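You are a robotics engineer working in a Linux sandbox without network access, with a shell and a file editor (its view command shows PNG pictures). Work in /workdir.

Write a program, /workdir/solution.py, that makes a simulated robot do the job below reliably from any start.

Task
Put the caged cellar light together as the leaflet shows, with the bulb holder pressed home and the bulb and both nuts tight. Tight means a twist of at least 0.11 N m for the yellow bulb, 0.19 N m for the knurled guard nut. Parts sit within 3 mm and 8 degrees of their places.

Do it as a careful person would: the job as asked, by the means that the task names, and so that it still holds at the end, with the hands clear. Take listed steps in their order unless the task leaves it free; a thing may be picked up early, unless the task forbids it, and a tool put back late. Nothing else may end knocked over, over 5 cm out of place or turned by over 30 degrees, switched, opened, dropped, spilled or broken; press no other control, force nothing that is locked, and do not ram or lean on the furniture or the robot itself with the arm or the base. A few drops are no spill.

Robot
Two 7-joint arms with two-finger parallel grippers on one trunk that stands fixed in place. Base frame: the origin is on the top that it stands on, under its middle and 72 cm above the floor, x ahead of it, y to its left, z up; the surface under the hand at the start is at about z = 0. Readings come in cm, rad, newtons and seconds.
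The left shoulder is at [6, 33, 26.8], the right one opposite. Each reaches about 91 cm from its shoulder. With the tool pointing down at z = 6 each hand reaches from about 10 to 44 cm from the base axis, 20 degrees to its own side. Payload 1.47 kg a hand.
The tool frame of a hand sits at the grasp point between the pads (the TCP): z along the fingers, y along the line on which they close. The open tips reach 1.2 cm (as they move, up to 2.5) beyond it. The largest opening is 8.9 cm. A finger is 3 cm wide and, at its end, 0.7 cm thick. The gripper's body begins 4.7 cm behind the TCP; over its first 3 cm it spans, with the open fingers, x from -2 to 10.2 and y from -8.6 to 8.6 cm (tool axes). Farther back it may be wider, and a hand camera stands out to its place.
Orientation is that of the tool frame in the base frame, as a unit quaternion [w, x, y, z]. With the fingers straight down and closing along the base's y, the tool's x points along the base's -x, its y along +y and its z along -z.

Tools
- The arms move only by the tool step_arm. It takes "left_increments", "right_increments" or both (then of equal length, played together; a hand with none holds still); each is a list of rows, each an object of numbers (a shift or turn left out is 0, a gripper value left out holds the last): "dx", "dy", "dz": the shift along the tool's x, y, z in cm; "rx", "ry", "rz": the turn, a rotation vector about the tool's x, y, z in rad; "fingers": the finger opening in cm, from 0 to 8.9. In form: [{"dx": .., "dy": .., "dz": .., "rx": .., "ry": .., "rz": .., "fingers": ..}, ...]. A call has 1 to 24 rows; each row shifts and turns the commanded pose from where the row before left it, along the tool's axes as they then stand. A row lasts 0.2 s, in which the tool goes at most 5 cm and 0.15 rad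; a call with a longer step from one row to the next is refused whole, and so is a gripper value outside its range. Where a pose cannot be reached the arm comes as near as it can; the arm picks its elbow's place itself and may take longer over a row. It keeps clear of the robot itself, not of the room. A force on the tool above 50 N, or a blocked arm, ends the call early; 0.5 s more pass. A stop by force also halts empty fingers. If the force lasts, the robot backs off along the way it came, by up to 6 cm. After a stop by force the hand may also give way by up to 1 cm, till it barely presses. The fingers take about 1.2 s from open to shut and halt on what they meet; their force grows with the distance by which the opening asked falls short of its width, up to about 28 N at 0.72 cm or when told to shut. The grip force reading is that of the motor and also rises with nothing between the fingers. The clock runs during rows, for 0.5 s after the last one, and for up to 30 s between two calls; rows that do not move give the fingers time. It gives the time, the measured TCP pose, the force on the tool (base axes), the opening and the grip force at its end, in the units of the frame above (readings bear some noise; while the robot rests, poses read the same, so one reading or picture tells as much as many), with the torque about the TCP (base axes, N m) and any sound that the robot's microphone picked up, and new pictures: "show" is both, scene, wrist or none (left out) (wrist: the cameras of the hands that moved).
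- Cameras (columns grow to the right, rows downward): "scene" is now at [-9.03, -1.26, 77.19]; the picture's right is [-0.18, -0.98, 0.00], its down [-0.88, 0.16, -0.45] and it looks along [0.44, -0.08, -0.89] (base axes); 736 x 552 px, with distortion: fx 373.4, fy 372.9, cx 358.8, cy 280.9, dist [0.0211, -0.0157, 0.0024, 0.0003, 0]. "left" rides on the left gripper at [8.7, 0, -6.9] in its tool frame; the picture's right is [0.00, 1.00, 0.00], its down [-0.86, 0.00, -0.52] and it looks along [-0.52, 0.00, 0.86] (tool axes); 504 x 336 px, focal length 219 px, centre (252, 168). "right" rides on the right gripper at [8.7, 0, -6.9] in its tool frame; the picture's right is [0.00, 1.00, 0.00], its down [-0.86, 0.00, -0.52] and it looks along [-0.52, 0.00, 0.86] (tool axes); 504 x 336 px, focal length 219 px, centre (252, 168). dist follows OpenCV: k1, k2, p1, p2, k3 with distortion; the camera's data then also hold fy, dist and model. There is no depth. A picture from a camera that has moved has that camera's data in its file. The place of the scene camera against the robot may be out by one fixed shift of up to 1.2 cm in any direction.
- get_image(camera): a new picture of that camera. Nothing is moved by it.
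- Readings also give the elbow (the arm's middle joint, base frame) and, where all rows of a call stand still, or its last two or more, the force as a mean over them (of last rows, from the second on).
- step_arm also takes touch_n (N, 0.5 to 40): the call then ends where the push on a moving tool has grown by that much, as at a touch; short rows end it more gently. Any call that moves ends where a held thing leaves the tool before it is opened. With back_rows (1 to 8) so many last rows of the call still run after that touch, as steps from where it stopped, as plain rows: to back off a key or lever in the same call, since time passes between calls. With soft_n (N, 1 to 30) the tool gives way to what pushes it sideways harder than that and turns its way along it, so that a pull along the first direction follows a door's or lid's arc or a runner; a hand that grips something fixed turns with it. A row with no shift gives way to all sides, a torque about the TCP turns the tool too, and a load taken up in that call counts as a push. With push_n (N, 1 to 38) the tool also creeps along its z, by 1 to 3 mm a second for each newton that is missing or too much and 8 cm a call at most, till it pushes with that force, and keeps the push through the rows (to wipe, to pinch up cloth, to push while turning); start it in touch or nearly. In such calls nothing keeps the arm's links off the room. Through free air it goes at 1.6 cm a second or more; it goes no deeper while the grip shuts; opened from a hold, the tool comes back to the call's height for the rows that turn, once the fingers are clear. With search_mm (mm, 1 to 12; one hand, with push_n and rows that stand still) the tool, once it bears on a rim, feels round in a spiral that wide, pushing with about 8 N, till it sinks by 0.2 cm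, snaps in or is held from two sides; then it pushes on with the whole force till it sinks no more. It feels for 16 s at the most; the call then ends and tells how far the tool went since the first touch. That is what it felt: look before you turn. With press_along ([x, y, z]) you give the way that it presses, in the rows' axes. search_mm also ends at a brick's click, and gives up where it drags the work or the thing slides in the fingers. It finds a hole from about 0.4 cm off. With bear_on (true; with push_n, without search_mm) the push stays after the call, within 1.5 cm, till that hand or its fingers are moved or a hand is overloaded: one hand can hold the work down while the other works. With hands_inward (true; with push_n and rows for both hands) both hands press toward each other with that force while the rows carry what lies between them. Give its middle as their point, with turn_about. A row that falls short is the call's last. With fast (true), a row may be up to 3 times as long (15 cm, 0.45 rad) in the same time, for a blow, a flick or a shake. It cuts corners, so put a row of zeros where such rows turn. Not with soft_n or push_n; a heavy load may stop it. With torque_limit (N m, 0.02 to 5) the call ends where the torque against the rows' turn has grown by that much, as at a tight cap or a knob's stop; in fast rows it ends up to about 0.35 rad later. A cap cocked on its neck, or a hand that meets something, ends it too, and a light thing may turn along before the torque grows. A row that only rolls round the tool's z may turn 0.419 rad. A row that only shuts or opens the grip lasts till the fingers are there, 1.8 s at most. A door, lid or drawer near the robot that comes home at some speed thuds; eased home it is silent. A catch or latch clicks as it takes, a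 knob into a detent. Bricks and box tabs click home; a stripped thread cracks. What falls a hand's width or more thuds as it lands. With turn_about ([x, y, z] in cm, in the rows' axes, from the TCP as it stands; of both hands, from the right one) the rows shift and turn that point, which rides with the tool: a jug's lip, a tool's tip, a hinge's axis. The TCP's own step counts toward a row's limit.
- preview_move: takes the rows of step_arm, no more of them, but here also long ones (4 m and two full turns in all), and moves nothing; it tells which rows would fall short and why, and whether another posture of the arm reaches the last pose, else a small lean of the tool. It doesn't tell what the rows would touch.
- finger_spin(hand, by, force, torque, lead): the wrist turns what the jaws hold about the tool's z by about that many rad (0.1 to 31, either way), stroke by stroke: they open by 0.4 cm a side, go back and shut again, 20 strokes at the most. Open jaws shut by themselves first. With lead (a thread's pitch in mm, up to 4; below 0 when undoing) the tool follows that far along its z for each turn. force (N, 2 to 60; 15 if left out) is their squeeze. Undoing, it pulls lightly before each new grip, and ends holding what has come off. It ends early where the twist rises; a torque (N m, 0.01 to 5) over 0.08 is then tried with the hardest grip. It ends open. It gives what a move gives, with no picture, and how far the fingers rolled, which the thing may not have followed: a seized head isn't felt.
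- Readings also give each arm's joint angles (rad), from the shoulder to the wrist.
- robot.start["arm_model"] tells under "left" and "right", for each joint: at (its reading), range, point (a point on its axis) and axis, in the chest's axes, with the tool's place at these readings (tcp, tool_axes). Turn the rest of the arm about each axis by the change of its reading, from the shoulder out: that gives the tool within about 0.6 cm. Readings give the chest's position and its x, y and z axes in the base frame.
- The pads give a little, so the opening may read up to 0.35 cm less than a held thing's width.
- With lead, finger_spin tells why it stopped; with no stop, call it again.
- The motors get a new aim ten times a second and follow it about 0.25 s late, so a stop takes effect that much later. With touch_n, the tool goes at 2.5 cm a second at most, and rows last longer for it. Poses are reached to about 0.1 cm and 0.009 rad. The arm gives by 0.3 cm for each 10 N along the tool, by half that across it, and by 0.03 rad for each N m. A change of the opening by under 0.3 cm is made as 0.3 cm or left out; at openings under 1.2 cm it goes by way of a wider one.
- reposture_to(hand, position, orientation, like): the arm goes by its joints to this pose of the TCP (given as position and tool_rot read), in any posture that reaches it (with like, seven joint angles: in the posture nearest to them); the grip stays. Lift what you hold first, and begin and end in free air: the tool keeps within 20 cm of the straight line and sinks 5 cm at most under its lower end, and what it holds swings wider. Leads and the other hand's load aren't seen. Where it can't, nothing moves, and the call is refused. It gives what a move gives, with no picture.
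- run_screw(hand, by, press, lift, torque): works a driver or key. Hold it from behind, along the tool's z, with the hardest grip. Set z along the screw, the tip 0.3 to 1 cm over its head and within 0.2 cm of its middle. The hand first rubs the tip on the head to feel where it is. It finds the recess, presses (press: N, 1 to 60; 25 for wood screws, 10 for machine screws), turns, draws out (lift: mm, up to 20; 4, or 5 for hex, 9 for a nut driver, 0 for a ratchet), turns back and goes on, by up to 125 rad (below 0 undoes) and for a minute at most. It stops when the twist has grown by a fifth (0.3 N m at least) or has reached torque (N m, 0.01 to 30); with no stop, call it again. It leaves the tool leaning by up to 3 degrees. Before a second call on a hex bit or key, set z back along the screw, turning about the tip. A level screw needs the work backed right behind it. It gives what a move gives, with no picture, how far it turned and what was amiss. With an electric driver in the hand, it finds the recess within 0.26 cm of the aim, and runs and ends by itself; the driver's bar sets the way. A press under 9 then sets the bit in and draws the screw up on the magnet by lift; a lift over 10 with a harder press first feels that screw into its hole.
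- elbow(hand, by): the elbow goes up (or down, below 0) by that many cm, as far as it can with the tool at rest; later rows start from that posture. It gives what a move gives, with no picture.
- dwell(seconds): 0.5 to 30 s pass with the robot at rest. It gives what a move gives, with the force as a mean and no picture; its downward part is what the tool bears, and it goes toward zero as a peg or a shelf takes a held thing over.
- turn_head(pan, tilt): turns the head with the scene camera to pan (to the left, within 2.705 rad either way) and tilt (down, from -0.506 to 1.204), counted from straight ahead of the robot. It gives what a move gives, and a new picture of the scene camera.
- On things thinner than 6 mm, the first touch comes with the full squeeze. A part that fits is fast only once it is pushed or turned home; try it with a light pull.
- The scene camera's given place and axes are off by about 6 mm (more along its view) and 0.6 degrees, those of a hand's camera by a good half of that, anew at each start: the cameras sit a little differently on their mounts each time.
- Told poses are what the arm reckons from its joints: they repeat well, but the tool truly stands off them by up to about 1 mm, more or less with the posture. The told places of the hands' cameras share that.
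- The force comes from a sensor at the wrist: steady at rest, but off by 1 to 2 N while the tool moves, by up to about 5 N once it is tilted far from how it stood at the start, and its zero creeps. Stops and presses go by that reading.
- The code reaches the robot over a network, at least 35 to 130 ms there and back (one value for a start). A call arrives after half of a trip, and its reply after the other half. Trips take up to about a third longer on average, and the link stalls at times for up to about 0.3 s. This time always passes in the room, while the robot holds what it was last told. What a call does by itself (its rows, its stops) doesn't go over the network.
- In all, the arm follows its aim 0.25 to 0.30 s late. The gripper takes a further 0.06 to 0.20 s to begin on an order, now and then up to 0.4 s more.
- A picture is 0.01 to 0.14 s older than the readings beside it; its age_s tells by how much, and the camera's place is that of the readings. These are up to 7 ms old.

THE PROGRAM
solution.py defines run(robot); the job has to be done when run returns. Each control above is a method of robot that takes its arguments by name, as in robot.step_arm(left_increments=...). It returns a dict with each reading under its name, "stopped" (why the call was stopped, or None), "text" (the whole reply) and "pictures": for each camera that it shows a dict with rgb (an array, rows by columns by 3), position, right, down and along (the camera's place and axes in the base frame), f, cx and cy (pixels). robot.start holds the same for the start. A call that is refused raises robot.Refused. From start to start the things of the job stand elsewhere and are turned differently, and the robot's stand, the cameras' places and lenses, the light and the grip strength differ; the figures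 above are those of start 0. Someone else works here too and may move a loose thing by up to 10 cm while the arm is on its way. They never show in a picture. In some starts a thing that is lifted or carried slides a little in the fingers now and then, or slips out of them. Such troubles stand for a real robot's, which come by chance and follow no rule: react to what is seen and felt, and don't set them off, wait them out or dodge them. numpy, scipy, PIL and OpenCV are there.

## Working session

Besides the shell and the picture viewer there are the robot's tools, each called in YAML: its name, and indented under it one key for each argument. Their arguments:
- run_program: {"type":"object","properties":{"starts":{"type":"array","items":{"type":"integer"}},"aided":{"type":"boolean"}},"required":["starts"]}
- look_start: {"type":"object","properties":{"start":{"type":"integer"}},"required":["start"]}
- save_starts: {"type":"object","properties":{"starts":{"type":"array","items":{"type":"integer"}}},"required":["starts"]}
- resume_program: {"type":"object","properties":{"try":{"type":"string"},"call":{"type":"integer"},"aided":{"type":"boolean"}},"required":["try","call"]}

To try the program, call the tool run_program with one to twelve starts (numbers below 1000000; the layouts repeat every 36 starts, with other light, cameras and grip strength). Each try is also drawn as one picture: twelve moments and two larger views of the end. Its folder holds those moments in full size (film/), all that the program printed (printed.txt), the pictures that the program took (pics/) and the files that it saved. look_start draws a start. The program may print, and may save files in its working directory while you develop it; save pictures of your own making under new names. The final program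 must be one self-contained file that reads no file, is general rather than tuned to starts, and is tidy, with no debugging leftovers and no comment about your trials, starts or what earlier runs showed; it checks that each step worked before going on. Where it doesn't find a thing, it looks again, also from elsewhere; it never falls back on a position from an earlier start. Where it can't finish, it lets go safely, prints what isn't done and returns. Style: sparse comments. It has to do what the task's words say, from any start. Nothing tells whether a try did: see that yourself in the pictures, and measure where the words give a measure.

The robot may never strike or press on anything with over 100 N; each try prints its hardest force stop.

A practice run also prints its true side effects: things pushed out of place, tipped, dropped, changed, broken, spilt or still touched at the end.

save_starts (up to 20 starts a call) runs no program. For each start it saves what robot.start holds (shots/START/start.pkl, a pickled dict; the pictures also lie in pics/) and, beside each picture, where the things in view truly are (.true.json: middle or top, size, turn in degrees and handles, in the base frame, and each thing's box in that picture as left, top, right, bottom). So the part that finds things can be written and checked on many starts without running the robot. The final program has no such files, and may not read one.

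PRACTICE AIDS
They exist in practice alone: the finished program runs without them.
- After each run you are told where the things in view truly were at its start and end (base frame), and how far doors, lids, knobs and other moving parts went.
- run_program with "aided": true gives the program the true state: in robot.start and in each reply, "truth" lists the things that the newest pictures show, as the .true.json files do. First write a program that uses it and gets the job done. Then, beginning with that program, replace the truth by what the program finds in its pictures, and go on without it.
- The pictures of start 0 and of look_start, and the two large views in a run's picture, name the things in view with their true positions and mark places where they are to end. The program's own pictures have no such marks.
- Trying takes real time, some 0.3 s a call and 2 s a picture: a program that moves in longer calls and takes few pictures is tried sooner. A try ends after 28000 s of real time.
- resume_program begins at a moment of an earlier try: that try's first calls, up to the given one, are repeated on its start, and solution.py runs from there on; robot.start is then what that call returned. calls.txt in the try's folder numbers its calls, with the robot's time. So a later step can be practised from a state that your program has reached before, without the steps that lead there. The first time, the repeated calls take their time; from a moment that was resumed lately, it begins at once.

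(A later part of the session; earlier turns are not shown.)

```bash
cat /tmp/dry.txt | cut -c1-520
```

```text
0 ho[r0/0 c1.0 w28,35,140 5s] co[r20/0 c1.5 w28,37,95 3s] bu[r20/61 c3.8 w33,24,79 r120 6s] ga[w28,46,75 1s] gl[r1/15 c2.9-> r42/54 c3.3 w28,45,115 18s] gu[r0/0 c1.5 w26,34,90 1s] le[r29/30 c4.2 low*2 w27,34,75 r90 8s] ri[l0/29 c7.2 g1.0->*2 noroutel0(2s)*11 noroutel0(3s)*37 !left noway*9 l0/29 c7.6 g1.0-> l0/29 c8.5 g1.0-> l0/29 c9.5 g1.0-> l0/29 c8.0 g1.0-> l0/29 c9.3 g1.0-> l0/29 c11.3 g1.0-> FAILED 193s] t674 n392 p127 cpu235
1 ho[r0/0 c0.7 w28,35,85 5s] co[l10/15 c4.0 low*2 w29,48,125 5s] bu[r31/53 c4.1 w24,37,119 r120 6s] ga[w28,46,107 1s] gl[r10/0 c0.3 w30,34,99 3s] gu[l0/0 c1.4 w26,34,50 1s] le[r14/15 c3.4 low*2 w32,34,20 r90 8s] ri[l15/14 c4.1 low*2 w32,34,19 l90 7s] t499 n315 p111 cpu37
2 ho[r0/0 c0.5 w24,36,104 5s] co[l14/0 c2.0 w33,36,85 4s] bu[r24/61 c4.3 w28,36,85 r120 4s] ga[w28,46,115 1s] gl[r0/0 c0.6 w28,45,99 7s] gu[l9/0 c1.4 w26,34,85 1s] le[l15/15 c3.6 low*2 w27,34,100 r90 9s] ri[l15/14 c4.7 low*2 w32,34,19 l90 7s] t535 n328 p111 cpu39
3 ho[r0/0 c0.4 w28,35,85 5s] co[l0/0 c1.4 w33,25,4 3s] bu[r9/71 c3.6 w28,36,84 r120 6s] ga[w28,46,99 1s] gl[l0/0 c0.3 w30,34,95 3s] gu[r0/0 c1.1 w31,43,94 1s] le[r15/15 c2.8 low*2 w27,34,100 r90 7s] ri[l14/15 c4.2 low*2 w27,34,179 l90 7s] t510 n305 p111 cpu35
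4 ho[r0/0 c0.9 w28,35,140 5s] co[r21/29 c4.4 w25,49,170 6s] bu[r25/60 c6.2 low*2 w24,37,119 r120 6s] ga[w28,46,115 1s] gl[r0/0 c0.8 w30,34,45 3s] gu[r0/0 c1.3 w26,34,90 1s] le[r15/15 c3.8 low*2 w32,34,10 r90 7s] ri[l44/14 c5.9 low*4 noroutel0(2s)*5 noroutel0(3s) w27,34,79 r75 21s] t528 n320 p111 cpu52
5 ho[r0/0 c0.7 w28,35,85 5s] co[l8/30 c4.6 w25,49,140 4s] bu[l17/72 c5.3 low*2 w24,37,105 r120 5s] ga[w28,46,51 1s] gl[l0/0 c0.5 w36,42,80 4s] gu[l0/0 c1.4 w31,43,44 1s] le[r13/61 c4.8 w23,46,100 r90 6s] ri[l14/14 c4.2 low*2 w32,34,19 l90 7s] t494 n308 p111 cpu35
6 ho[l0/0 c1.6 w24,36,105 6s] co[r0/0 c1.4 w28,37,85 3s] bu[r35/44 c3.9 w28,36,66 r120 7s] ga[w28,46,131 1s] gl[norouter1(1s)*2 l5/15 c1.9 w30,34,90 8s] gu[l9/0 c1.4 w26,34,104 1s] le[r14/15 c2.4 low*2 w32,34,20 r90 7s] ri[r14/14 c3.5 low*2 w27,34,179 l90 7s] t523 n326 p111 cpu42
7 ho[r0/0 c0.7 w28,35,84 5s] co[r17/14 c2.3 w28,37,89 3s] bu[r25/60 c6.3 w24,37,114 r120 6s] ga[w28,46,99 1s] gl[l7/15 c2.1 low*2 hand -3.2*4 w30,34,80 6s] gu[l0/0 c1.4 w26,34,90 1s] le[r15/15 c3.4 low*2 w27,34,89 r90 7s] ri[r14/14 c3.0 low*2 w27,34,179 l90 7s] t519 n317 p111 cpu37
8 ho[r0/0 c1.0 w28,35,90 5s] co[r0/0 c1.1 w28,37,89 2s] bu[l25/60 c4.6 low*2 w33,24,90 l120 7s] ga[norouter1(2s)*67 norouter0(2s)*68 !right noway*9 norouter1(3s)*5 norouter0(3s) norouter0(4s)*3 FAILED 302s] gl[r0/0 c0.6 w36,42,5 10s] gu[l9/0 c1.3 w31,43,95 2s] le[r14/15 c3.2 low*2 w27,34,84 r90 9s] ri[r14/14 c3.3 low*2 w27,34,179 l90 11s] t888 n515 p137 cpu349
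9 ho[r0/0 c0.7 w28,35,85 8s] co[r0/0 c1.1 w28,37,85 4s] bu[r36/45 c4.1 w33,35,65 r120 10s] ga[w28,46,67 2s] gl[r0/0 c0.5 w28,45,100 6s] gu[l12/0 c2.3 w26,34,85 2s] le[r29/30 c4.0 low*2 w27,34,65 r90 12s] ri[!no hand can take right nut as it lies*9 FAILED 214s] t510 n325 p122 cpu259
10 ho[r0/0 c1.0 w28,35,90 9s] co[l0/0 c2.1 w33,25,5 4s] bu[r36/44 c3.3 w28,36,85 r120 9s] ga[w28,46,99 3s] gl[r11/0 c0.3 w35,32,85 5s] gu[l9/0 c1.2 w26,34,90 1s] le[l14/15 c3.4 low*2 w27,34,100 r90 21s] ri[r15/14 c4.1 low*2 w27,34,179 l90 15s] t539 n328 p111 cpu71
11 ho[r0/0 c0.7 w28,35,85 9s] co[l0/0 c2.7 low*2 w28,37,95 9s] bu[r21/60 c3.1 w28,36,105 r120 15s] ga[w28,46,107 3s] gl[r43/53 c4.1 norouter0(2s) norouter0(3s)*3 norouter0(4s) low*2 w28,45,84 41s] gu[l0/0 c1.4 w26,34,95 1s] le[r10/15 c3.4 low*2 w32,34,20 r90 9s] ri[r14/14 c2.9 low*2 w27,34,179 l90 11s] t524 n330 p111 cpu99
12 ho[r0/0 c1.0 w28,35,90 6s] co[l14/14 c3.5 low*2 w33,36,84 4s] bu[r27/53 c3.2 w33,35,84 r120 8s] ga[w28,46,51 3s] gl[l0/0 c0.7 low w28,45,84 4s] gu[l6/0 c1.2 w30,32,30 2s] le[r14/15 c2.7 low*2 w32,34,19 r90 8s] ri[r44/44 c5.7 w27,34,100 l90 7s] t524 n324 p111 cpu45
13 ho[r0/0 c0.7 w28,35,89 5s] co[l15/15 c3.5 w29,48,124 6s] bu[l25/40 c6.0-> r36/45 c3.1 w33,24,103 r120 15s] ga[w28,46,107 3s] gl[r0/0 c0.6 w30,34,95 4s] gu[l14/0 c1.5 w26,34,64 1s] le[r16/15 c3.3 low*2 w27,34,69 r90 12s] ri[r9/14 c3.1 low*2 w27,34,179 l90 13s] t565 n348 p116 cpu60
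14 ho[r0/0 c1.0 w28,35,89 6s] co[l0/0 c2.0 w33,25,10 5s] bu[r32/60 c4.8 w28,36,84 r120 12s] ga[w28,46,99 2s] gl[l0/0 c1.1 w30,34,89 5s] gu[l0/0 c1.4 w26,34,95 1s] le[l14/15 c3.5 low*2 w27,34,100 r90 14s] ri[r15/14 c3.7 low*2 w27,34,74 l90 8s] t543 n335 p111 cpu54
15 ho[r0/0 c0.7 w28,35,84 6s] co[l0/0 c2.5 w28,37,94 5s] bu[r68/0 c2.5 w33,35,89 r120 7s] ga[w28,46,99 1s] gl[r35/53 c4.1 low*2 norouter0(1s)*2 w26,36,105 14s] gu[l9/0 c1.4 w26,34,79 1s] le[l15/15 c4.0 low*3 noroutel0(2s) w27,34,99 r90 10s] ri[r30/29 c4.1 low*2 w27,34,44 l90 7s] t531 n334 p111 cpu53
16 ho[r0/0 c1.0 w28,35,89 5s] co[r0/15 c2.2 w29,59,170 4s] bu[l47/30 c3.7*2 noroutel0(1s)*26 !left noway*3 l47/29 c4.1 l31/44 c4.1 low hand -1.8*2 hand -1.7*2 hand -1.5 w24,37,154 r120 53s] ga[w28,46,99 1s] gl[r11/0 c0.3 w30,34,99 3s] gu[l9/0 c1.2 w30,32,80 1s] le[l14/15 c3.4 low*2 w27,34,100 r90 10s] ri[r14/14 c3.1 low*2 w27,34,179 l90 7s] t608 n367 p119 cpu85
17 ho[r0/0 c0.7 w28,35,84 5s] co[l0/0 c1.2 w33,25,9 3s] bu[r39/44 c3.9 w24,37,139 r120 7s] ga[w28,46,115 1s] gl[r30/89 c6.5 low w26,36,100 5s] gu[l11/0 c1.5 w31,43,65 2s] le[r15/15 c3.3 low*2 w32,34,19 r90 9s] ri[r30/29 c4.4 low*2 w27,34,135 l90 8s] t525 n330 p111 cpu41
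18 ho[r0/0 c0.7 w28,35,85 5s] co[l17/0 c2.1 w28,37,90 4s] bu[r23/71 c4.2 w24,37,140 r120 6s] ga[w28,46,115 1s] gl[r3/15 c3.1-> r35/61 c4.5 low*2 w31,44,95 19s] gu[l0/0 c1.5 w26,34,95 1s] le[l14/15 c3.8 low*2 w27,34,100 r90 9s] ri[l14/14 c4.1 low*2 w32,34,19 l90 7s] t580 n348 p116 cpu53
19 ho[r0/0 c0.5 w24,36,104 5s] co[r18/0 c1.8 w33,25,79 3s] bu[r27/54 c2.9 w24,37,149 r120 5s] ga[w28,46,99 1s] gl[l9/0 c1.1 w26,36,164 4s] gu[l11/0 c1.5 w31,43,95 1s] le[l15/15 c3.9 low*3 noroutel0(2s)*3 w27,34,100 r90 14s] ri[r59/30 c5.1 w27,34,99 l90 7s] t531 n327 p111 cpu42
20 ho[r0/0 c0.7 w28,35,85 5s] co[l11/29 c4.0 w29,48,140 5s] bu[r23/72 c4.3 w28,36,85 r120 6s] ga[w28,46,124 1s] gl[r0/0 c0.6 w28,45,99 8s] gu[l0/0 c1.4 w26,34,50 1s] le[r15/14 c2.7 low*2 w32,34,20 r90 8s] ri[l15/14 c3.5 low*2 w32,34,19 l90 9s] t528 n325 p111 cpu45
21 ho[r0/0 c0.7 w28,35,84 5s] co[r0/0 c1.6 w28,37,85 3s] bu[r39/45 c3.9 w28,36,84 r120 8s] ga[w28,46,179 2s] gl[r0/0 c0.6 low*2 w30,34,59 7s] gu[l0/0 c1.4 w26,34,85 1s] le[r11/15 c2.2 low*2 w27,34,99 r90 8s] ri[r14/14 c4.3 low*2 w27,34,179 l90 8s] t525 n321 p111 cpu44
22 ho[r0/0 c1.0 w28,35,90 5s] co[r0/0 c1.2 w24,38,79 3s] bu[l24/60 c4.9 low*2 norouter1(2s) w28,36,90 l120 8s] ga[norouter1(2s)*48 norouter0(2s)*72 !right noway*9 FAILED 253s] gl[r38/38 c5.5-> r36/71 c5.8 low*2 hand -1.2*4 w26,36,90 16s] gu[l8/0 c1.2 w31,43,60 1s] le[r15/14 c3.2 low*2 w32,34,19 r90 8s] ri[l14/14 c4.0 low*2 w32,34,20 l90 10s] t918 n541 p142 cpu305
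23 ho[r0/0 c0.7 w28,35,84 5s] co[r28/0 c1.5 w28,37,90 3s] bu[l9/72 c5.1*2 !left noway*6 norouter1(2s)*2 norouter1(1s)*8 norouter0(1s)*3 l9/71 c5.9 l9/71 c5.7 l9/71 c6.3 l9/72 c6.0 l17/16 c5.8-> low*2 r20/61 c4.8 w24,37,114 l90 53s] ga[w28,46,51 1s] gl[l27/29 c3.0-> r35/61 c4.5 low*2 w31,44,95 17s] gu[l0/0 c1.3 w26,34,80 1s] le[r15/15 c3.2 low*2 w27,34,90 r90 7s] ri[r9/29 c3.4 low*2 w27,34,45 l90 6s] t700 n441 p137 cpu95
24 ho[r0/0 c0.9 w28,35,89 5s] co[r0/0 c1.5 w33,25,79 3s] bu[r38/45 c2.6 w33,35,55 r120 6s] ga[norouter1(2s)*5 norouter0(2s)*3 w28,46,91 18s] gl[norouter1(1s)*2 norouter0(1s) low r0/0 c0.6 w30,34,60 9s] gu[l7/0 c1.2 w31,43,90 1s] le[!no hand can take left nut as it lies*9 FAILED 138s] ri[r15/14 c3.2 low*3 norouter0(2s) w27,34,179 l90 8s] t542 n334 p122 cpu189
25 ho[r0/0 c0.7 w28,35,85 5s] co[r17/0 c1.4 w28,37,90 3s] bu[r23/72 c3.7 w33,24,80 r120 5s] ga[w28,46,115 1s] gl[l30/90 c6.6 w31,44,84 6s] gu[l6/0 c1.3 w31,43,59 1s] le[r6/15 c2.6 low*2 w32,34,20 r90 8s] ri[l25/29 c4.7 low*2 w27,34,99 l90 7s] t509 n319 p111 cpu38
26 ho[r0/0 c0.9 w28,35,89 5s] co[r0/0 c1.1 w28,37,90 1s] bu[r36/44 c2.9 w28,36,89 r120 7s] ga[norouter1(2s)*12 norouter0(2s)*18 !right noway*2 w28,46,83 62s] gl[r0/0 c1.2 w30,34,100 4s] gu[l0/0 c1.3 w31,43,49 1s] le[norouter1(1s)*2 norouter0(1s) low*3 l9/30 c3.9 w27,34,105 r90 13s] ri[l14/14 c3.9 low*2 w32,34,19 l90 8s] t627 n381 p122 cpu103
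27 ho[r0/0 c1.0 w24,36,105 8s] co[r0/0 c2.6 w33,25,84 4s] bu[l24/61 c6.7 low*2 hand -0.5*4 w24,37,135 r120 5s] ga[w28,46,124 1s] gl[r10/0 c1.0 w28,45,89 4s] gu[r0/0 c1.5 w26,34,59 1s] le[l14/15 c4.2 noroutel0(2s)*2 noroutel0(3s) low*3 w27,34,100 r90 16s] ri[r14/14 c2.8 low*3 w27,34,179 r75 8s] t535 n319 p111 cpu49
28 ho[r0/0 c1.0 w28,35,90 5s] co[r0/0 c1.1 w24,38,79 2s] bu[l28/71 c6.2 low*2 hand -1.9*2 hand -1.2*2 w33,24,89 r120 6s] ga[norouter1(2s)*42 norouter0(2s)*63 !right noway*7 w28,46,51 222s] gl[l30/38 c6.2-> noroutel0(1s)*2 low*2 hand -2.8*3 r35/60 c3.8 w31,44,85 16s] gu[l16/0 c1.3 w31,43,65 1s] le[r15/15 c2.8 low*2 w32,34,19 r90 7s] ri[l15/14 c4.8 low*2 w27,34,75 l90 7s] t910 n538 p152 cpu268
29 ho[r0/0 c0.7 w28,35,84 5s] co[r0/0 c1.1 w28,37,85 2s] bu[r36/45 c3.9 w33,35,65 r120 6s] ga[w28,46,99 1s] gl[r39/53 c4.0 low norouter0(1s)*3 w28,45,84 14s] gu[l0/0 c1.4 w30,32,100 1s] le[r14/15 c2.8 low*2 w32,34,20 r90 7s] ri[r11/14 c3.1 low*2 w27,34,179 l90 9s] t517 n323 p111 cpu47
30 ho[r0/0 c0.7 w28,35,85 5s] co[r0/0 c1.1 w28,37,85 3s] bu[l24/71 c5.1 low w28,36,85 r120 7s] ga[w28,46,51 1s] gl[r0/0 c0.5 low*2 w28,45,99 7s] gu[l0/0 c1.3 w26,34,80 1s] le[l15/14 c3.8 low*2 w27,34,100 r90 9s] ri[r29/29 c4.3 low*2 w27,34,45 l90 8s] t538 n328 p111 cpu41
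31 ho[r0/0 c1.0 w28,35,140 5s] co[r0/0 c1.3 w28,37,85 3s] bu[r28/54 c3.1 w33,35,64 r120 6s] ga[w28,46,51 1s] gl[norouter1(1s) r39/54 c4.0*2 norouter0(2s)*10 !right noway low*2 w30,34,95 40s] gu[l15/0 c1.6 w26,34,80 1s] le[l14/15 c4.1 low*2 w27,34,100 r90 9s] ri[r15/14 c3.6 low*2 w27,34,179 l90 9s] t563 n346 p114 cpu75
32 ho[r0/0 c0.7 w28,35,85 6s] co[l0/0 c1.3 w33,25,80 3s] bu[l25/37 c5.1-> low*4 r10/71 c5.0 hand -2.4*4 w24,37,140 r120 13s] ga[w28,46,131 1s] gl[r10/0 c0.9 w36,42,5 4s] gu[l15/0 c1.5 w26,34,84 1s] le[r14/15 c3.4 low*2 w32,34,20 r90 8s] ri[l14/14 c4.1 low*2 w32,34,19 l90 8s] t573 n347 p116 cpu44
33 ho[r0/0 c1.1 w28,35,139 5s] co[l0/0 c3.0 w29,48,159 5s] bu[r31/54 c4.2 w33,24,94 r120 7s] ga[w28,46,115 1s] gl[l10/0 c1.3 w30,34,90 4s] gu[l8/0 c1.6 w26,34,135 1s] le[l14/15 c3.8 low*2 w27,34,99 r90 8s] ri[r14/14 c3.4 low*2 w27,34,179 l90 8s] t539 n330 p111 cpu41
34 ho[r0/0 c1.1 w33,35,90 5s] co[r0/0 c2.5 w29,48,164 4s] bu[r37/45 c3.2 w32,24,130 r120 7s] ga[w28,46,123 1s] gl[r0/0 c0.8 w30,34,89 4s] gu[r10/0 c1.4 w31,43,85 2s] le[r14/15 c2.8 low*2 w32,34,19 r75 8s] ri[r11/14 c2.2 low*3 w32,34,179 r75 8s] t506 n316 p111 cpu39
35 ho[r0/0 c0.4 w28,35,85 5s] co[r0/0 c2.2 w28,37,0 4s] bu[l17/71 c5.1 low w24,37,109 r120 7s] ga[w28,46,99 1s] gl[r12/0 c0.7 w28,45,75 4s] gu[l8/0 c1.3 w30,32,80 1s] le[l15/15 c3.8 low*2 w27,34,115 r90 9s] ri[l34/53 c6.6 !left noway*8 l34/53 c6.5 l34/53 c6.9 l34/53 c7.2*2 l34/53 c7.4 l34/53 c8.1 r1/0 c5.2-> FAILED 47s] t792 n497 p132 cpu78
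```

```bash
cd /workdir && grep -h REFUSED runs/04[12]_start*/log.txt | cut -c1-330 | sed 's/reposture_to REFUSED it found no way there; nothing moved//' ; ls runs/042_start1 | head -20; sed -n 1,12p runs/042_start1/calls.txt | cut -c1-400
```

```text
  #600  {'hand': 'left', 'position': [13.82, -10.11, 22.47], 'orientation': [-0.13, 0.21, 0.94, 0.26], 'like': [0.72, 0.54, 0.85, 1.51, -0.24, 1.83, -1.95]} from [0.093, -0.276, 0.695, 2.197, 0.18, 1.194, -0.353]
  #84  {'hand': 'left', 'position': [19.6, -30.78, 9.55], 'orientation': [0.08, 0.97, 0.22, 0.05], 'like': [1.03, 0.7, 0.46, 1.55, -0.52, 0.84, 2.14]} from [0.173, 0.188, 0.227, 1.599, -0.248, 1.358, 1.763]
  #366  {'hand': 'left', 'position': [12.79, -16.6, 18.92], 'orientation': [-0.03, 0.96, -0.26, -0.13], 'like': [1.02, 0.29, 0.37, 1.8, 0.1, 1.25, 0.82]} from [0.035, 0.014, 0.311, 1.758, 0.047, 1.497, 1.19]
  #381  {'hand': 'left', 'position': [12.78, -16.59, 18.92], 'orientation': [-0.03, 0.96, -0.26, -0.13], 'like': [1.02, 0.29, 0.37, 1.8, 0.1, 1.25, 0.82]} from [0.049, 0.017, 0.307, 1.752, 0.04, 1.499, 1.021]
  #395  {'hand': 'left', 'position': [12.18, -16.0, 24.15], 'orientation': [-0.07, 0.86, -0.5, -0.11], 'like': [0.76, 0.36, 0.77, 1.62, -0.13, 1.49, 0.5]} from [-0.098, 0.037, 0.524, 1.758, -0.073, 1.546, 0.775]
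  #142  {'hand': 'left', 'position': [15.31, -13.87, 22.48], 'orientation': [0.14, -0.65, 0.68, 0.32], 'like': [1.13, 0.72, 0.34, 1.09, -0.07, 2.06, -0.16]} from [0.833, 0.77, 0.567, 0.592, -0.007, 2.142, 0.597]
  #177  {'hand': 'left', 'position': [15.31, -13.87, 22.48], 'orientation': [0.14, -0.65, 0.68, 0.32], 'like': [1.13, 0.72, 0.34, 1.09, -0.07, 2.06, -0.16]} from [0.923, 0.845, 0.422, 0.407, 0.059, 2.236, 0.553]
  #212  {'hand': 'left', 'position': [15.31, -13.87, 22.48], 'orientation': [0.14, -0.65, 0.68, 0.32], 'like': [1.26, 0.7, 0.12, 1.1, 0.03, 2.05, -0.24]} from [0.942, 0.77, 0.257, 0.52, 0.162, 2.183, 0.482]
  #376  {'hand': 'left', 'position': [18.05, -22.03, 18.92], 'orientation': [-0.03, 0.96, -0.26, -0.13], 'like': [1.26, 0.5, 0.03, 1.45, 0.17, 1.38, 0.71]} from [0.265, 0.127, 0.031, 1.576, 0.082, 1.566, 0.894]
  #391  {'hand': 'left', 'position': [18.03, -22.09, 18.93], 'orientation': [-0.03, 0.96, -0.26, -0.13], 'like': [1.26, 0.51, 0.03, 1.45, 0.17, 1.38, 0.72]} from [0.276, 0.126, 0.024, 1.58, 0.077, 1.562, 0.813]
  #406  {'hand': 'left', 'position': [18.08, -21.99, 23.93], 'orientation': [-0.02, 0.98, -0.13, -0.13], 'like': [0.99, 0.45, 0.36, 1.44, 0.07, 1.41, 1.05]} from [0.021, 0.082, 0.314, 1.665, 0.026, 1.503, 0.942]
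  #369  {'hand': 'left', 'position': [17.19, -25.06, 18.92], 'orientation': [0.02, 0.98, 0.13, -0.13], 'like': [1.29, 0.44, -0.01, 1.58, 0.29, 1.14, 1.42]} from [0.098, 0.07, 0.204, 1.74, 0.129, 1.37, 1.154]
  #383  {'hand': 'left', 'position': [17.26, -25.18, 18.92], 'orientation': [0.02, 0.98, 0.13, -0.13], 'like': [1.29, 0.45, -0.01, 1.57, 0.29, 1.14, 1.42]} from [0.101, 0.077, 0.202, 1.733, 0.126, 1.372, 1.304]
  #398  {'hand': 'left', 'position': [17.05, -24.88, 18.92], 'orientation': [0.07, 0.86, 0.5, -0.11], 'like': [0.9, 0.33, 0.48, 1.84, 0.04, 0.82, 2.36]} from [-0.016, 0.044, 0.36, 1.772, 0.007, 1.285, 1.843]
  #286  {'hand': 'right', 'position': [-11.26, -23.6, 67.16], 'orientation': [-0.65, 0.7, -0.31, -0.05], 'like': [0.73, -1.67, 0.15, 1.92, 0.54, 1.45, 2.08]} from [1.819, -0.838, 0.663, 2.454, -0.335, 1.847, 0.764]
  #307  {'hand': 'left', 'position': [11.61, -15.69, 19.09], 'orientation': [-0.04, 0.14, 0.99, 0.03], 'like': [0.78, 0.21, 0.69, 1.94, -0.07, 1.12, -1.92]} from [-0.11, -0.024, 0.496, 1.82, -0.033, 1.436, -1.862]
  #327  {'hand': 'left', 'position': [11.61, -15.64, 19.06], 'orientation': [-0.04, 0.3, 0.95, 0.06], 'like': [1.01, 0.23, 0.48, 1.87, -0.08, 1.2, -2.22]} from [0.094, -0.009, 0.305, 1.785, -0.049, 1.475, -2.033]
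  #291  {'hand': 'left', 'position': [17.45, -23.96, 18.99], 'orientation': [0.06, 0.96, 0.28, -0.03], 'like': [1.19, 0.32, 0.18, 1.78, 0.01, 0.92, 1.93]} from [0.147, 0.028, 0.194, 1.754, -0.002, 1.328, 1.635]
  #306  {'hand': 'left', 'position': [17.4, -24.04, 19.1], 'orientation': [0.06, 0.96, 0.27, -0.03], 'like': [1.19, 0.32, 0.18, 1.78, 0.01, 0.93, 1.9]} from [0.152, 0.03, 0.19, 1.751, 0.0, 1.33, 1.775]
  #321  {'hand': 'left', 'position': [17.37, -24.05, 19.14], 'orientation': [0.06, 0.96, 0.26, -0.03], 'like': [1.2, 0.32, 0.18, 1.78, 0.0, 0.93, 1.9]} from [0.143, 0.033, 0.195, 1.744, -0.003, 1.337, 1.843]
  #125  {'hand': 'left', 'position': [16.19, -22.63, 10.39], 'orientation': [0.1, 0.96, 0.18, 0.2], 'like': [1.22, 0.42, 0.31, 1.94, -0.79, 0.81, 2.43]} from [0.127, 0.04, 0.302, 1.803, -0.384, 1.339, 1.593]
  #140  {'hand': 'left', 'position': [16.41, -22.53, 20.43], 'orientation': [0.11, 0.97, 0.17, 0.1], 'like': [1.0, 0.22, 0.48, 1.94, -0.44, 0.84, 2.07]} from [0.103, -0.024, 0.29, 1.827, -0.22, 1.29, 1.834]
  #154  {'hand': 'left', 'position': [16.4, -22.52, 10.44], 'orientation': [0.11, 0.97, 0.17, 0.1], 'like': [1.31, 0.35, 0.13, 2.04, -0.47, 0.58, 2.14]} from [0.18, 0.0, 0.192, 1.855, -0.223, 1.223, 1.955]
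calls.txt
dump_plan_142.pkl
dump_plan_29.pkl
dump_plan_295.pkl
dump_plan_336.pkl
dump_plan_382.pkl
dump_plan_569.pkl
dump_plan_79.pkl
dump_plan_94.pkl
dump_route_395.pkl
dump_route_414.pkl
dump_route_579.pkl
dump_route_600.pkl
dump_route_82.pkl
film
film.png
log.txt
o001_loc_bulb_holder.jpg
o002_sight_bulb_holder.jpg
o003_sight_bulb_holder.jpg
1 3.9 s reposture_to
2 5.7 s reposture_to
3 5.7 s get_image
4 11.1 s reposture_to
5 11.2 s get_image
6 16.0 s reposture_to
7 16.1 s get_image
8 21.5 s reposture_to
9 21.6 s get_image
10 22.6 s reposture_to
11 25.0 s reposture_to
12 27.4 s reposture_to
```

```bash
cd /workdir && grep -v "step_a\|repost" runs/042_start1/log.txt | grep -v "NO ROUTE" | cut -c1-210 | tail -n +14
```

```text
    gasket [26.23 13.82  1.99] tilt 0.4 yaw 0.0 
    globe [44.67 -5.29  0.31] tilt 8.3 yaw 0.3 
    guard [40.34 13.7   1.6 ] tilt 1.6 yaw 3.8 
    left nut [ 18.62 -21.38   0.04] tilt 0.8 yaw 0.0 
    right nut [ 27.3  -37.92   1.33] tilt 1.0 yaw 0.0 cpu 20
BOARD [ 31.27 -11.05  -0.01] tilt 0.0 yaw 0.0 base [ 31.25 -11.03   0.01] tilt 0.0 yaw 0.1 leaflet True [array([ 0.06, -0.28,  0.4 ,  0.05,  0.11,  0.16]), array([-0.24,  0.24,  0.5 ,  0.13, -0.02,  0.06])]
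SNAP explored call 20
search bulb holder 2 [ 36.23 -26.     3.15] tilt 0.8 yaw 0.0 0.46
LOCATED bulb holder [ 36.24 -26.03   3.2 ] tilt 0.0 yaw 0.0 like 0.47 o001 cpu 25
PLAN bulb holder right cost 0.7 gap 0.0 tilts 0 0 final cpu 26
STAYS bulb holder 0.5 True 0.20 
SIGHT bulb holder rel [-0.01 -0.1   3.64] tilt 0.3 yaw -0.1 grip [-0.02  0.03  3.54] 0.1 like [0.42 0.37] base [ 31.29 -10.95   0.01] 0.1 [0.54 0.61] o002
SIGHT bulb holder rel [ 0.01 -0.03  1.7 ] tilt 0.3 yaw -0.1 grip [-0.02  0.05  3.56] 0.2 like [0.44 0.32] base [ 31.29 -10.95   0.01] 0.0 [0.53 0.56] o003
SEAT bulb holder [0.04 0.03 0.08] tilt 1.1 yaw 0.3 like 0.55 2 base [ 31.52 -10.97   0.02] 0.3 o004
SNAP bulb holder call 67
search collar 2 [ 20.23 -31.05   0.7 ] tilt 20.6 yaw -1.2 0.59
LOCATED collar [ 20.23 -31.05   0.7 ] tilt 20.6 yaw -1.2 like 0.59 o005 cpu 29
PLAN collar left cost 3.9 gap 0.0 tilts 11 15 final cpu 32
search collar 2 [ 20.25 -31.01   0.72] tilt 20.6 yaw -1.2 0.57
LOCATED collar [ 20.25 -31.01   0.72] tilt 20.7 yaw -1.2 like 0.57 o006 cpu 33
PLAN collar left cost 4.5 gap 0.0 tilts 9 30 final cpu 36
STAYS collar 0.5 True 0.40 
SIGHT collar rel [ 0.08 -0.01  4.85] tilt 0.6 yaw -120.1 grip [1.03 0.05 2.14] 30.6 like [0.47 0.33] base [ 31.45 -10.96   0.02] 0.3 [0.35 0.46] o007
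SIGHT collar rel [-0.01 -0.04  2.67] tilt 0.5 yaw -120.0 grip [1.05 0.04 2.14] 31.0 like [0.51 0.36] base [ 31.46 -10.95   0.02] 0.2 [0.34 0.42] o008
SEAT collar [ 0.01 -0.02 -0.02] tilt 0.8 yaw 0.3 like 0.39 2 base [ 31.44 -10.96   0.02] 0.3 o009
SNAP collar call 128
search bulb 2 [ 41.41 -44.12   1.27] tilt 82.3 yaw 74.5 0.50
LOCATED bulb [ 41.41 -44.11   1.28] tilt 82.3 yaw 74.3 like 0.50 o010 cpu 42
PLAN bulb right cost 3.9 gap 0.0 tilts 40 45 final cpu 44
STAYS bulb 0.5 True 0.29 
SIGHT bulb rel [-0.05  0.04  4.19] tilt 0.3 yaw 135.3 grip [3.46 0.06 5.98] 44.8 like [0.35 0.53] base [ 31.44 -11.05   0.02] 0.1 [0.27 0.48] o011
SIGHT bulb rel [ 0.02 -0.1   2.17] tilt 0.1 yaw 135.4 grip [3.54 0.14 5.96] 44.6 like [0.36 0.5 ] base [ 31.42 -11.04   0.02] -0.1 [0.28 0.49] o012
SIGHT bulb rel [-0.06 -0.03  2.17] tilt 0.2 yaw 135.6 grip [3.55 0.2  5.93] 44.5 like [0.41 0.51] base [ 31.42 -11.04   0.01] -0.1 [0.27 0.5 ] o013
SEAT bulb [ 0.07 -0.07  0.14] tilt 1.4 yaw -0.1 like 0.56 2 base [ 31.38 -11.07   0.01] -0.1 o014
STROKES bulb right 120 tilt 0 [ 31.39 -11.06  13.63] cpu 47
TIGHT bulb after 5 strokes of 120
SEAT bulb [ 0.07 -0.06 -0.48] tilt 3.6 yaw -1.0 like 0.55 2 base [ 31.53 -11.14   0.01] -1.0 o015
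SNAP bulb call 221
search gasket 2 [26.31 13.65  1.98] tilt 0.3 yaw -0.0 0.64
LOCATED gasket [26.31 13.66  2.  ] tilt 0.0 yaw -0.0 like 0.64 o016 cpu 49
HANDOVER taker left cost 1.9 tilt 8 gap 1.64 bearing 136 cpu 49
STAYS gasket 0.5 True 0.38 
SIGHT gasket rel [-0.04 -0.08 18.5 ] tilt 7.9 yaw 2.4 grip [-0.16 -2.7   2.58] 0.3 like [0.36] base [ 31.53 -11.14   0.01] -1.0 [0.48] o017
SIGHT gasket rel [ 0.04 -0.03 18.69] tilt 8.5 yaw 2.6 grip [-0.16 -2.7   2.55] 0.4 like [0.35 0.56] base [ 31.48 -11.05   0.01] -1.1 [0.47 0.28] o018
SIGHT gasket rel [ 0.11  0.14 18.72] tilt 8.7 yaw 137.7 grip [-0.07  0.23  5.12] 90.3 like [0.45 0.28] base [ 31.42 -11.1    0.01] -1.4 [0.3  0.45] o019
SIGHT gasket rel [ 0.14 -0.06 11.4 ] tilt 8.3 yaw 137.4 grip [-0.09  0.25  5.18] 90.5 like [0.48 0.56] base [ 31.34 -11.04   0.01] -1.1 [0.36 0.33] o020
SIGHT gasket rel [-0.07 -0.02 11.42] tilt 8.3 yaw 137.3 grip [-0.08  0.25  5.19] 90.6 like [0.48 0.54] base [ 31.34 -11.05   0.01] -1.0 [0.36 0.34] o021
SIGHT gasket rel [ 0.08 -0.05  4.93] tilt 8.3 yaw 137.4 grip [-0.09  0.25  5.26] 90.6 like [0.45 0.44] base [ 31.33 -11.07   0.01] -1.1 [0.41 0.35] o022
SEAT gasket [ 0.02  0.06 -0.24] tilt 0.3 yaw -1.0 like 0.49 2 base [ 31.33 -11.03   0.01] -1.0 o023
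SNAP gasket call 285
search globe 2 [44.41 -5.7   0.65] tilt 9.9 yaw -0.0 0.44
LOCATED globe [44.41 -5.7   0.65] tilt 9.9 yaw -0.0 like 0.44 o024 cpu 58
PLAN globe right cost 0.3 gap 0.0 tilts 10 0 final cpu 58
STAYS globe 0.5 True 0.33 
SIGHT globe rel [-0.22  0.06 12.77] tilt 0.5 yaw -0.2 grip [-0.02  0.09  7.51] 0.3 like [0.27 0.2 ] base [ 31.42 -11.1    0.01] -0.9 [0.46 0.43] o025
SIGHT globe rel [-0.05  0.   10.73] tilt 0.2 yaw -0.2 grip [-0.05  0.14  7.48] 0.5 like [0.28 0.27] base [ 31.38 -11.11   0.01] -0.9 [0.49 0.42] o026
SIGHT globe rel [0.02 0.01 4.28] tilt 0.2 yaw -0.2 grip [-0.04  0.13  7.51] 0.5 like [0.33 0.23] base [ 31.38 -11.12   0.01] -0.9 [0.51 0.41] o027
SEAT globe [ 0.05  0.13 -0.03] tilt 0.4 yaw -1.0 like 0.37 2 base [ 31.41 -11.12   0.01] -1.0 o028
SNAP globe call 329
search guard 2 [40.61 13.74  1.3 ] tilt 0.2 yaw 4.5 0.44
LOCATED guard [40.59 13.71  1.1 ] tilt 0.1 yaw 4.5 like 0.57 o029 cpu 66
PLAN guard left cost 1.4 gap 0.0 tilts 0 0 final cpu 66
STAYS guard 0.5 True 0.49 
SIGHT guard rel [ 0.11  0.09 13.41] tilt 0.5 yaw 0.6 grip [ 0.04 -0.02 14.25] 0.4 like [0.47 0.38] base [ 31.47 -11.15   0.01] -1.6 [0.38 0.41] o030
SIGHT guard rel [ 0.05  0.09 11.33] tilt 0.1 yaw -0.0 grip [ 0.07 -0.02 14.26] 0.5 like [0.46 0.42] base [ 31.48 -11.17   0.01] -1.7 [0.39 0.43] o031
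SIGHT guard rel [-0.05 -0.01  1.88] tilt 0.1 yaw 0.1 grip [ 0.12  0.02 14.22] 0.3 like [0.37 0.34] base [ 31.49 -11.15   0.01] -1.6 [0.42 0.42] o032
SIGHT guard rel [-0.03 -0.07  1.95] tilt 0.1 yaw -0.0 grip [ 0.16  0.04 14.15] 0.4 like [0.34 0.33] base [ 31.49 -11.13   0.01] -1.6 [0.43 0.38] o033
SEAT guard [-0.06  0.17  0.05] tilt 0.4 yaw -1.7 like 0.41 2 base [ 31.47 -11.3    0.01] -1.6 o034
SNAP guard call 371
search left nut 2 [ 18.71 -21.33  -0.24] tilt 0.9 yaw 0.0 0.50
LOCATED left nut [ 18.71 -21.31  -0.  ] tilt 0.0 yaw -0.0 like 0.45 o035 cpu 77
PLAN left nut left cost 3.6 gap 0.0 tilts 15 15 final cpu 80
STAYS left nut 0.5 True 0.40 
SIGHT left nut rel [ 0.04 -0.21  2.94] tilt 0.1 yaw 74.6 grip [0.14 0.   2.96] 15.0 like [0.38 0.05] base [ 31.45 -11.15   0.01] -1.0 [0.33 0.36] o036
SIGHT left nut rel [ 0.06 -0.05  0.87] tilt 0.2 yaw 74.4 grip [0.13 0.03 2.99] 15.1 like [0.43 0.08] base [ 31.45 -11.12   0.01] -0.9 [0.38 0.35] o037
SEAT left nut [-0.01  0.01  0.08] tilt 1.8 yaw -1.0 like 0.43 2 base [ 31.46 -11.15   0.01] -1.0 o038
STROKES left nut right 90 tilt 15 [31.28 -3.62  8.58] cpu 87
TIGHT left nut after 26 strokes of 90
SEAT left nut [ 0.   -0.09 -0.61] tilt 1.6 yaw -1.9 like 0.54 2 base [ 31.45 -11.21   0.01] -1.9 o039
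SNAP left nut call 559
search right nut 2 [ 27.43 -38.01   0.87] tilt 3.0 yaw 0.0 0.49
LOCATED right nut [ 27.48 -38.06   1.2 ] tilt 0.0 yaw -0.0 like 0.42 o040 cpu 95
PLAN right nut right cost 3.6 gap 0.0 tilts 15 15 final cpu 97
STAYS right nut 0.5 True 0.21 
SIGHT right nut rel [0.07 0.02 2.94] tilt 0.2 yaw -44.4 grip [0.11 0.   2.95] 14.9 like [0.42 0.09] base [ 31.38 -11.14   0.01] -2.3 [0.34 0.35] o041
SIGHT right nut rel [0.08 0.01 0.88] tilt 0.2 yaw -44.0 grip [0.1  0.03 2.99] 15.0 like [0.41 0.1 ] base [ 31.34 -11.13   0.01] -2.7 [0.31 0.36] o042
SEAT right nut [-0.02 -0.09 -0.02] tilt 1.7 yaw -2.7 like 0.55 2 base [ 31.34 -11.08   0.01] -2.7 o043
STROKES right nut left 90 tilt 15 [ 31.29 -18.55   8.63] cpu 101
TIGHT right nut after 24 strokes of 90
SEAT right nut [ 0.05 -0.05 -0.61] tilt 2.0 yaw -3.1 like 0.52 2 base [ 31.6  -11.21   0.01] -3.2 o044
SNAP right nut call 861
STROKES left nut right 90 tilt 15 [31.69 -3.65  8.56] cpu 104
TIGHT left nut after 30 strokes of 90
SEAT left nut [ 0.    0.   -0.58] tilt 1.8 yaw -3.2 like 0.55 2 base [ 31.66 -11.12   0.01] -3.2 o045
SNAP left nut call 1070
END cpu 106
```

```bash
cd /workdir && awk '/SNAP right nut/{f=1} f' runs/042_start1/log.txt | cut -c1-150 | awk 'NR<28 || (NR%8==0) || /fingers|r 1 \{\}/' | head -70; echo; awk '/#53[0-9] /{f=1} f' runs/042_start1/log.txt | cut -c1-150 | head -32
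```

```text
SNAP right nut call 861
STROKES left nut right 90 tilt 15 [31.69 -3.65  8.56] cpu 104
  #862 t1354 repost r   [31.62 -3.65 24.61] F [-0.4 -1.3 -0.6] Tz 0.030 w 4.0 
  #863 t1355 repost r   [31.64 -3.66 19.55] F [-0.5 -1.6 -0.4] Tz 0.040 w 4.0 
  #864 t1356 repost r   [31.7  -3.69 14.55] F [ 0.  -1.4 -0.2] Tz 0.030 w 4.0 
  #865 t1360 step_a r 16 {'touch_n': 6} [31.66 -3.68  8.56] F [-0.3 -1.4 -0.7] Tz 0.030 w 4.0 
  #866 t1361 step_a r 1  [31.57 -3.75  8.55] F [-2.6 -3.   0.3] Tz 0.020 w 2.4 
  #867 t1362 step_a r 12 {'torque_limit': 0.1} [31.55 -3.77  8.55] F [-1.7 -1.7 -0.4] Tz -0.150 w 2.4 STOP stopped in row 2 (right hand): the torque g
  #868 t1363 step_a r 1  [31.56 -3.77  8.55] F [-0.4 -1.6 -0.1] Tz 0.200 w 2.4 
  #869 t1364 step_a r 1  [31.57 -3.77  8.55] F [-0.8 -2.3 -0.4] Tz 0.180 w 2.4 
  #870 t1365 step_a r 1  [31.57 -3.77  8.55] F [ 0.1 -1.6 -0.2] Tz 0.100 w 2.36 
  #871 t1366 step_a r 1  [31.58 -3.77  8.55] F [ 0.1 -1.1 -0.1] Tz 0.150 w 2.36 
  #872 t1366 step_a r 1  [31.58 -3.76  8.55] F [-0.4 -1.7  0. ] Tz 0.100 w 2.36 
  #873 t1367 step_a r 1  [31.6  -3.77  8.55] F [-0.3 -2.3  0. ] Tz 0.060 w 2.36 
  #874 t1368 step_a r 1  [31.61 -3.76  8.54] F [-0.6 -4.   1.2] Tz 0.130 w 2.31 
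  #875 t1369 step_a r 1  [31.61 -3.73  8.54] F [-0.6 -3.8  0.2] Tz 0.210 w 2.31 
  #876 t1369 step_a r 1  [31.6  -3.71  8.54] F [-0.8 -1.8  0.1] Tz 0.260 w 2.31 
  #877 t1370 step_a r 1  [31.61 -3.71  8.54] F [-0.3 -1.7 -0.4] Tz 0.260 w 2.31 
  #878 t1371 step_a r 1  [31.64 -3.69  8.53] F [-0.5 -1.5 -0.5] Tz 0.300 w 2.31 
  #879 t1372 step_a r 1  [31.67 -3.71  8.53] F [-2.3 -1.2 -0.1] Tz 0.310 w 2.36 
  #880 t1373 step_a r 1  [31.68 -3.72  8.53] F [-0.9 -2.3  0.4] Tz 0.260 w 2.36 
  #881 t1373 step_a r 1  [31.68 -3.73  8.53] F [-0.8 -1.9  0.5] Tz 0.280 w 2.36 
  #882 t1374 step_a r 1  [31.67 -3.72  8.53] F [-0.4 -1.6  0. ] Tz 0.270 w 2.36 
  #883 t1375 step_a r 1  [31.69 -3.74  8.52] F [-1.9 -3.6  1.2] Tz 0.250 w 2.36 
  #884 t1376 step_a r 1  [31.69 -3.71  8.52] F [-1.2 -3.5  0.4] Tz 0.210 w 2.4 
  #885 t1377 step_a r 1  [31.7  -3.71  8.53] F [-3.  -2.5  0.3] Tz 0.210 w 2.4 
  #886 t1377 step_a r 1  [31.71 -3.7   8.53] F [-3.9 -3.2  1. ] Tz 0.220 w 2.4 
  #891 t1381 step_a r 1  [31.74 -3.68  8.52] F [-4.2 -3.6  1.4] Tz 0.110 w 2.4 
  #899 t1388 step_a r 1  [31.76 -3.7   8.49] F [-3.5 -2.6 -0.3] Tz 0.230 w 2.31 
  #907 t1394 step_a r 1  [31.81 -3.68  8.47] F [-3.1 -1.  -0.4] Tz 0.160 w 2.4 
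  #915 t1401 step_a r 1  [31.89 -3.71  8.48] F [-5.  -0.4 -0.5] Tz 0.030 w 2.36 
  #923 t1407 step_a r 1  [31.96 -3.71  8.49] F [-4.1 -0.6 -0.3] Tz 0.230 w 2.36 
  #931 t1417 step_a r 12 {'torque_limit': 0.1} [31.71 -3.8   8.56] F [-1.2 -2.3 -0.6] Tz -0.090 w 2.4 STOP stopped in row 2 (right hand): the torque g
  #939 t1423 step_a r 1  [31.72 -3.78  8.56] F [-0.5 -1.4 -0.5] Tz 0.130 w 2.36 
  #947 t1430 step_a r 1  [31.77 -3.79  8.53] F [-3.2 -4.7  1.5] Tz 0.290 w 2.31 
  #955 t1436 step_a r 1  [31.8  -3.75  8.51] F [-3.2 -2.6  0.9] Tz 0.180 w 2.4 
  #963 t1442 step_a r 1  [31.87 -3.73  8.51] F [-4.9 -2.5  0.3] Tz 0.020 w 2.36 
  #971 t1449 step_a r 1  [31.86 -3.76  8.48] F [-4.5 -2.9 -0.8] Tz 0.240 w 2.36 
  #979 t1455 step_a r 1  [31.95 -3.77  8.46] F [-4.2 -1.2 -1. ] Tz 0.100 w 2.4 
  #987 t1461 step_a r 1  [32.01 -3.78  8.44] F [-4.3 -0.3 -0.5] Tz 0.200 w 2.31 
  #995 t1471 step_a r 1  [31.72 -3.75  8.56] F [-3.3 -2.7 -0.4] Tz 0.020 w 2.36 
  #1003 t1477 step_a r 1  [31.74 -3.72  8.56] F [-0.5 -1.5  0.1] Tz 0.200 w 2.4 
  #1011 t1484 step_a r 1  [31.78 -3.69  8.56] F [-1.3 -3.9  0.7] Tz 0.110 w 2.36 
  #1019 t1490 step_a r 1  [31.86 -3.69  8.54] F [-2.9 -2.2 -0.1] Tz 0.220 w 2.36 
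  #1027 t1496 step_a r 1  [31.92 -3.68  8.55] F [-4.3 -3.3  0.4] Tz 0.120 w 2.4 
  #1035 t1503 step_a r 1  [31.97 -3.68  8.54] F [-3.6 -3.   1. ] Tz 0.200 w 2.31 
  #1043 t1509 step_a r 1  [32.05 -3.63  8.5 ] F [-2.6  1.5 -1. ] Tz 0.190 w 2.4 
  #1051 t1516 step_a r 1  [32.14 -3.7   8.52] F [-3.   0.7 -0.5] Tz 0.020 w 2.36 
  #1059 t1525 step_a r 1  [31.73 -3.7   8.57] F [-0.7 -2.2 -0.5] Tz 0.020 w 2.31 
  #1066 t1534 repost r   [31.72 -3.53 19.66] F [-0.1 -1.1 -0.6] Tz 0.010 w 3.96 

  #530 t915 step_a r 1  [31.71 -3.45  8.6 ] F [-0.1 -1.2  0.4] Tz 0.070 w 2.31 
  #531 t916 step_a r 1  [31.72 -3.45  8.6 ] F [ 0.1 -1.3  0.4] Tz 0.080 w 2.31 
  #532 t916 step_a r 1  [31.74 -3.48  8.6 ] F [ 0.1 -1.6  0.1] Tz 0.070 w 2.31 
  #533 t917 step_a r 1  [31.75 -3.48  8.6 ] F [ 0.1 -1.3 -0.2] Tz 0.100 w 2.31 
  #534 t918 step_a r 1  [31.77 -3.49  8.6 ] F [-0.1 -0.8  0. ] Tz 0.080 w 2.31 
  #535 t919 step_a r 1  [31.78 -3.49  8.6 ] F [-0.5 -1.   0. ] Tz 0.120 w 2.31 
  #536 t919 step_a r 1  [31.79 -3.49  8.6 ] F [-0.1 -1.1 -0.3] Tz 0.090 w 2.31 
  #537 t920 step_a r 1  [31.79 -3.48  8.61] F [-0.3 -1.3 -0.1] Tz 0.170 w 2.31 
  #538 t921 step_a r 1  [31.81 -3.48  8.61] F [-0.5 -1.1 -0.3] Tz 0.110 w 2.31 
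  #539 t922 step_a r 1  [31.82 -3.49  8.61] F [ 0.  -1.  -0.2] Tz 0.130 w 2.31 
  #540 t923 step_a r 1  [31.83 -3.5   8.61] F [-0.3 -1.1  0.2] Tz 0.110 w 2.31 
  #541 t923 step_a r 1  [31.84 -3.49  8.61] F [ 1.2 -1.   0.1] Tz 0.090 w 2.31 
  #542 t924 step_a r 1  [31.84 -3.5   8.61] F [ 2.6 -1.3 -0.3] Tz 0.140 w 2.31 
  #543 t925 step_a r 1  [31.86 -3.53  8.6 ] F [ 0.8 -1.2  0.2] Tz 0.160 w 2.31 
  #544 t926 step_a r 1  [31.87 -3.53  8.6 ] F [ 0.4 -1.3  0.1] Tz 0.150 w 2.31 
  #545 t927 step_a r 1  [31.88 -3.54  8.6 ] F [ 0.1 -1.   0.2] Tz 0.190 w 2.31 
  #546 t927 step_a r 1  [31.89 -3.55  8.6 ] F [ 2.2 -1.6 -0.3] Tz 0.190 w 2.31 
  #547 t928 step_a r 1  [31.89 -3.55  8.6 ] F [ 2.7 -1.6 -0.1] Tz 0.190 w 2.31 
  #548 t929 step_a r 1  [31.9  -3.56  8.6 ] F [ 0.9 -1.4 -0.3] Tz 0.190 w 2.31 
  #549 t930 step_a r 1  [31.9  -3.57  8.6 ] F [ 2.3 -1.5 -0.1] Tz 0.180 w 2.31 
  #550 t930 step_a r 1  [31.91 -3.57  8.6 ] F [ 1.  -1.5  0.1] Tz 0.270 w 2.31 
  #551 t932 step_a r 1  [31.91 -3.58  8.6 ] F [-0.1 -1.1 -0.2] Tz -0.040 w 3.25 
TIGHT left nut after 26 strokes of 90
  #552 t933 step_a r 1  [31.91 -3.58  8.59] F [-0.2 -1.  -0.2] Tz -0.030 w 3.96 
  #553 t936 step_a r 11  [31.87 -3.53 14.68] F [ 0.1 -1.1 -0.3] Tz -0.050 w 3.96 
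  #554 t937 repost r   [31.82 -3.54 19.66] F [-0.2 -1.4 -0.1] Tz -0.050 w 3.96 
  #555 t938 repost r   [31.85 -3.5  24.72] F [-0.1 -1.2  0.1] Tz -0.030 w 3.96 
  #556 t940 repost r   [36.56 -5.79 19.83] F [ 0.1 -0.7 -0.1] Tz -0.040 w 3.96 
  #558 t942 repost r   [34.2   0.59 19.79] F [-0.2 -1.   0. ] Tz -0.020 w 3.96 
SEAT left nut [ 0.   -0.09 -0.61] tilt 1.6 yaw -1.9 like 0.54 2 base [ 31.45 -11.21   0.01] -1.9 o039
SNAP left nut call 559
  #560 t946 repost r   [ 31.37 -36.45  21.82] F [ 0.  -1.  -0.2] Tz -0.020 w 3.96 
```

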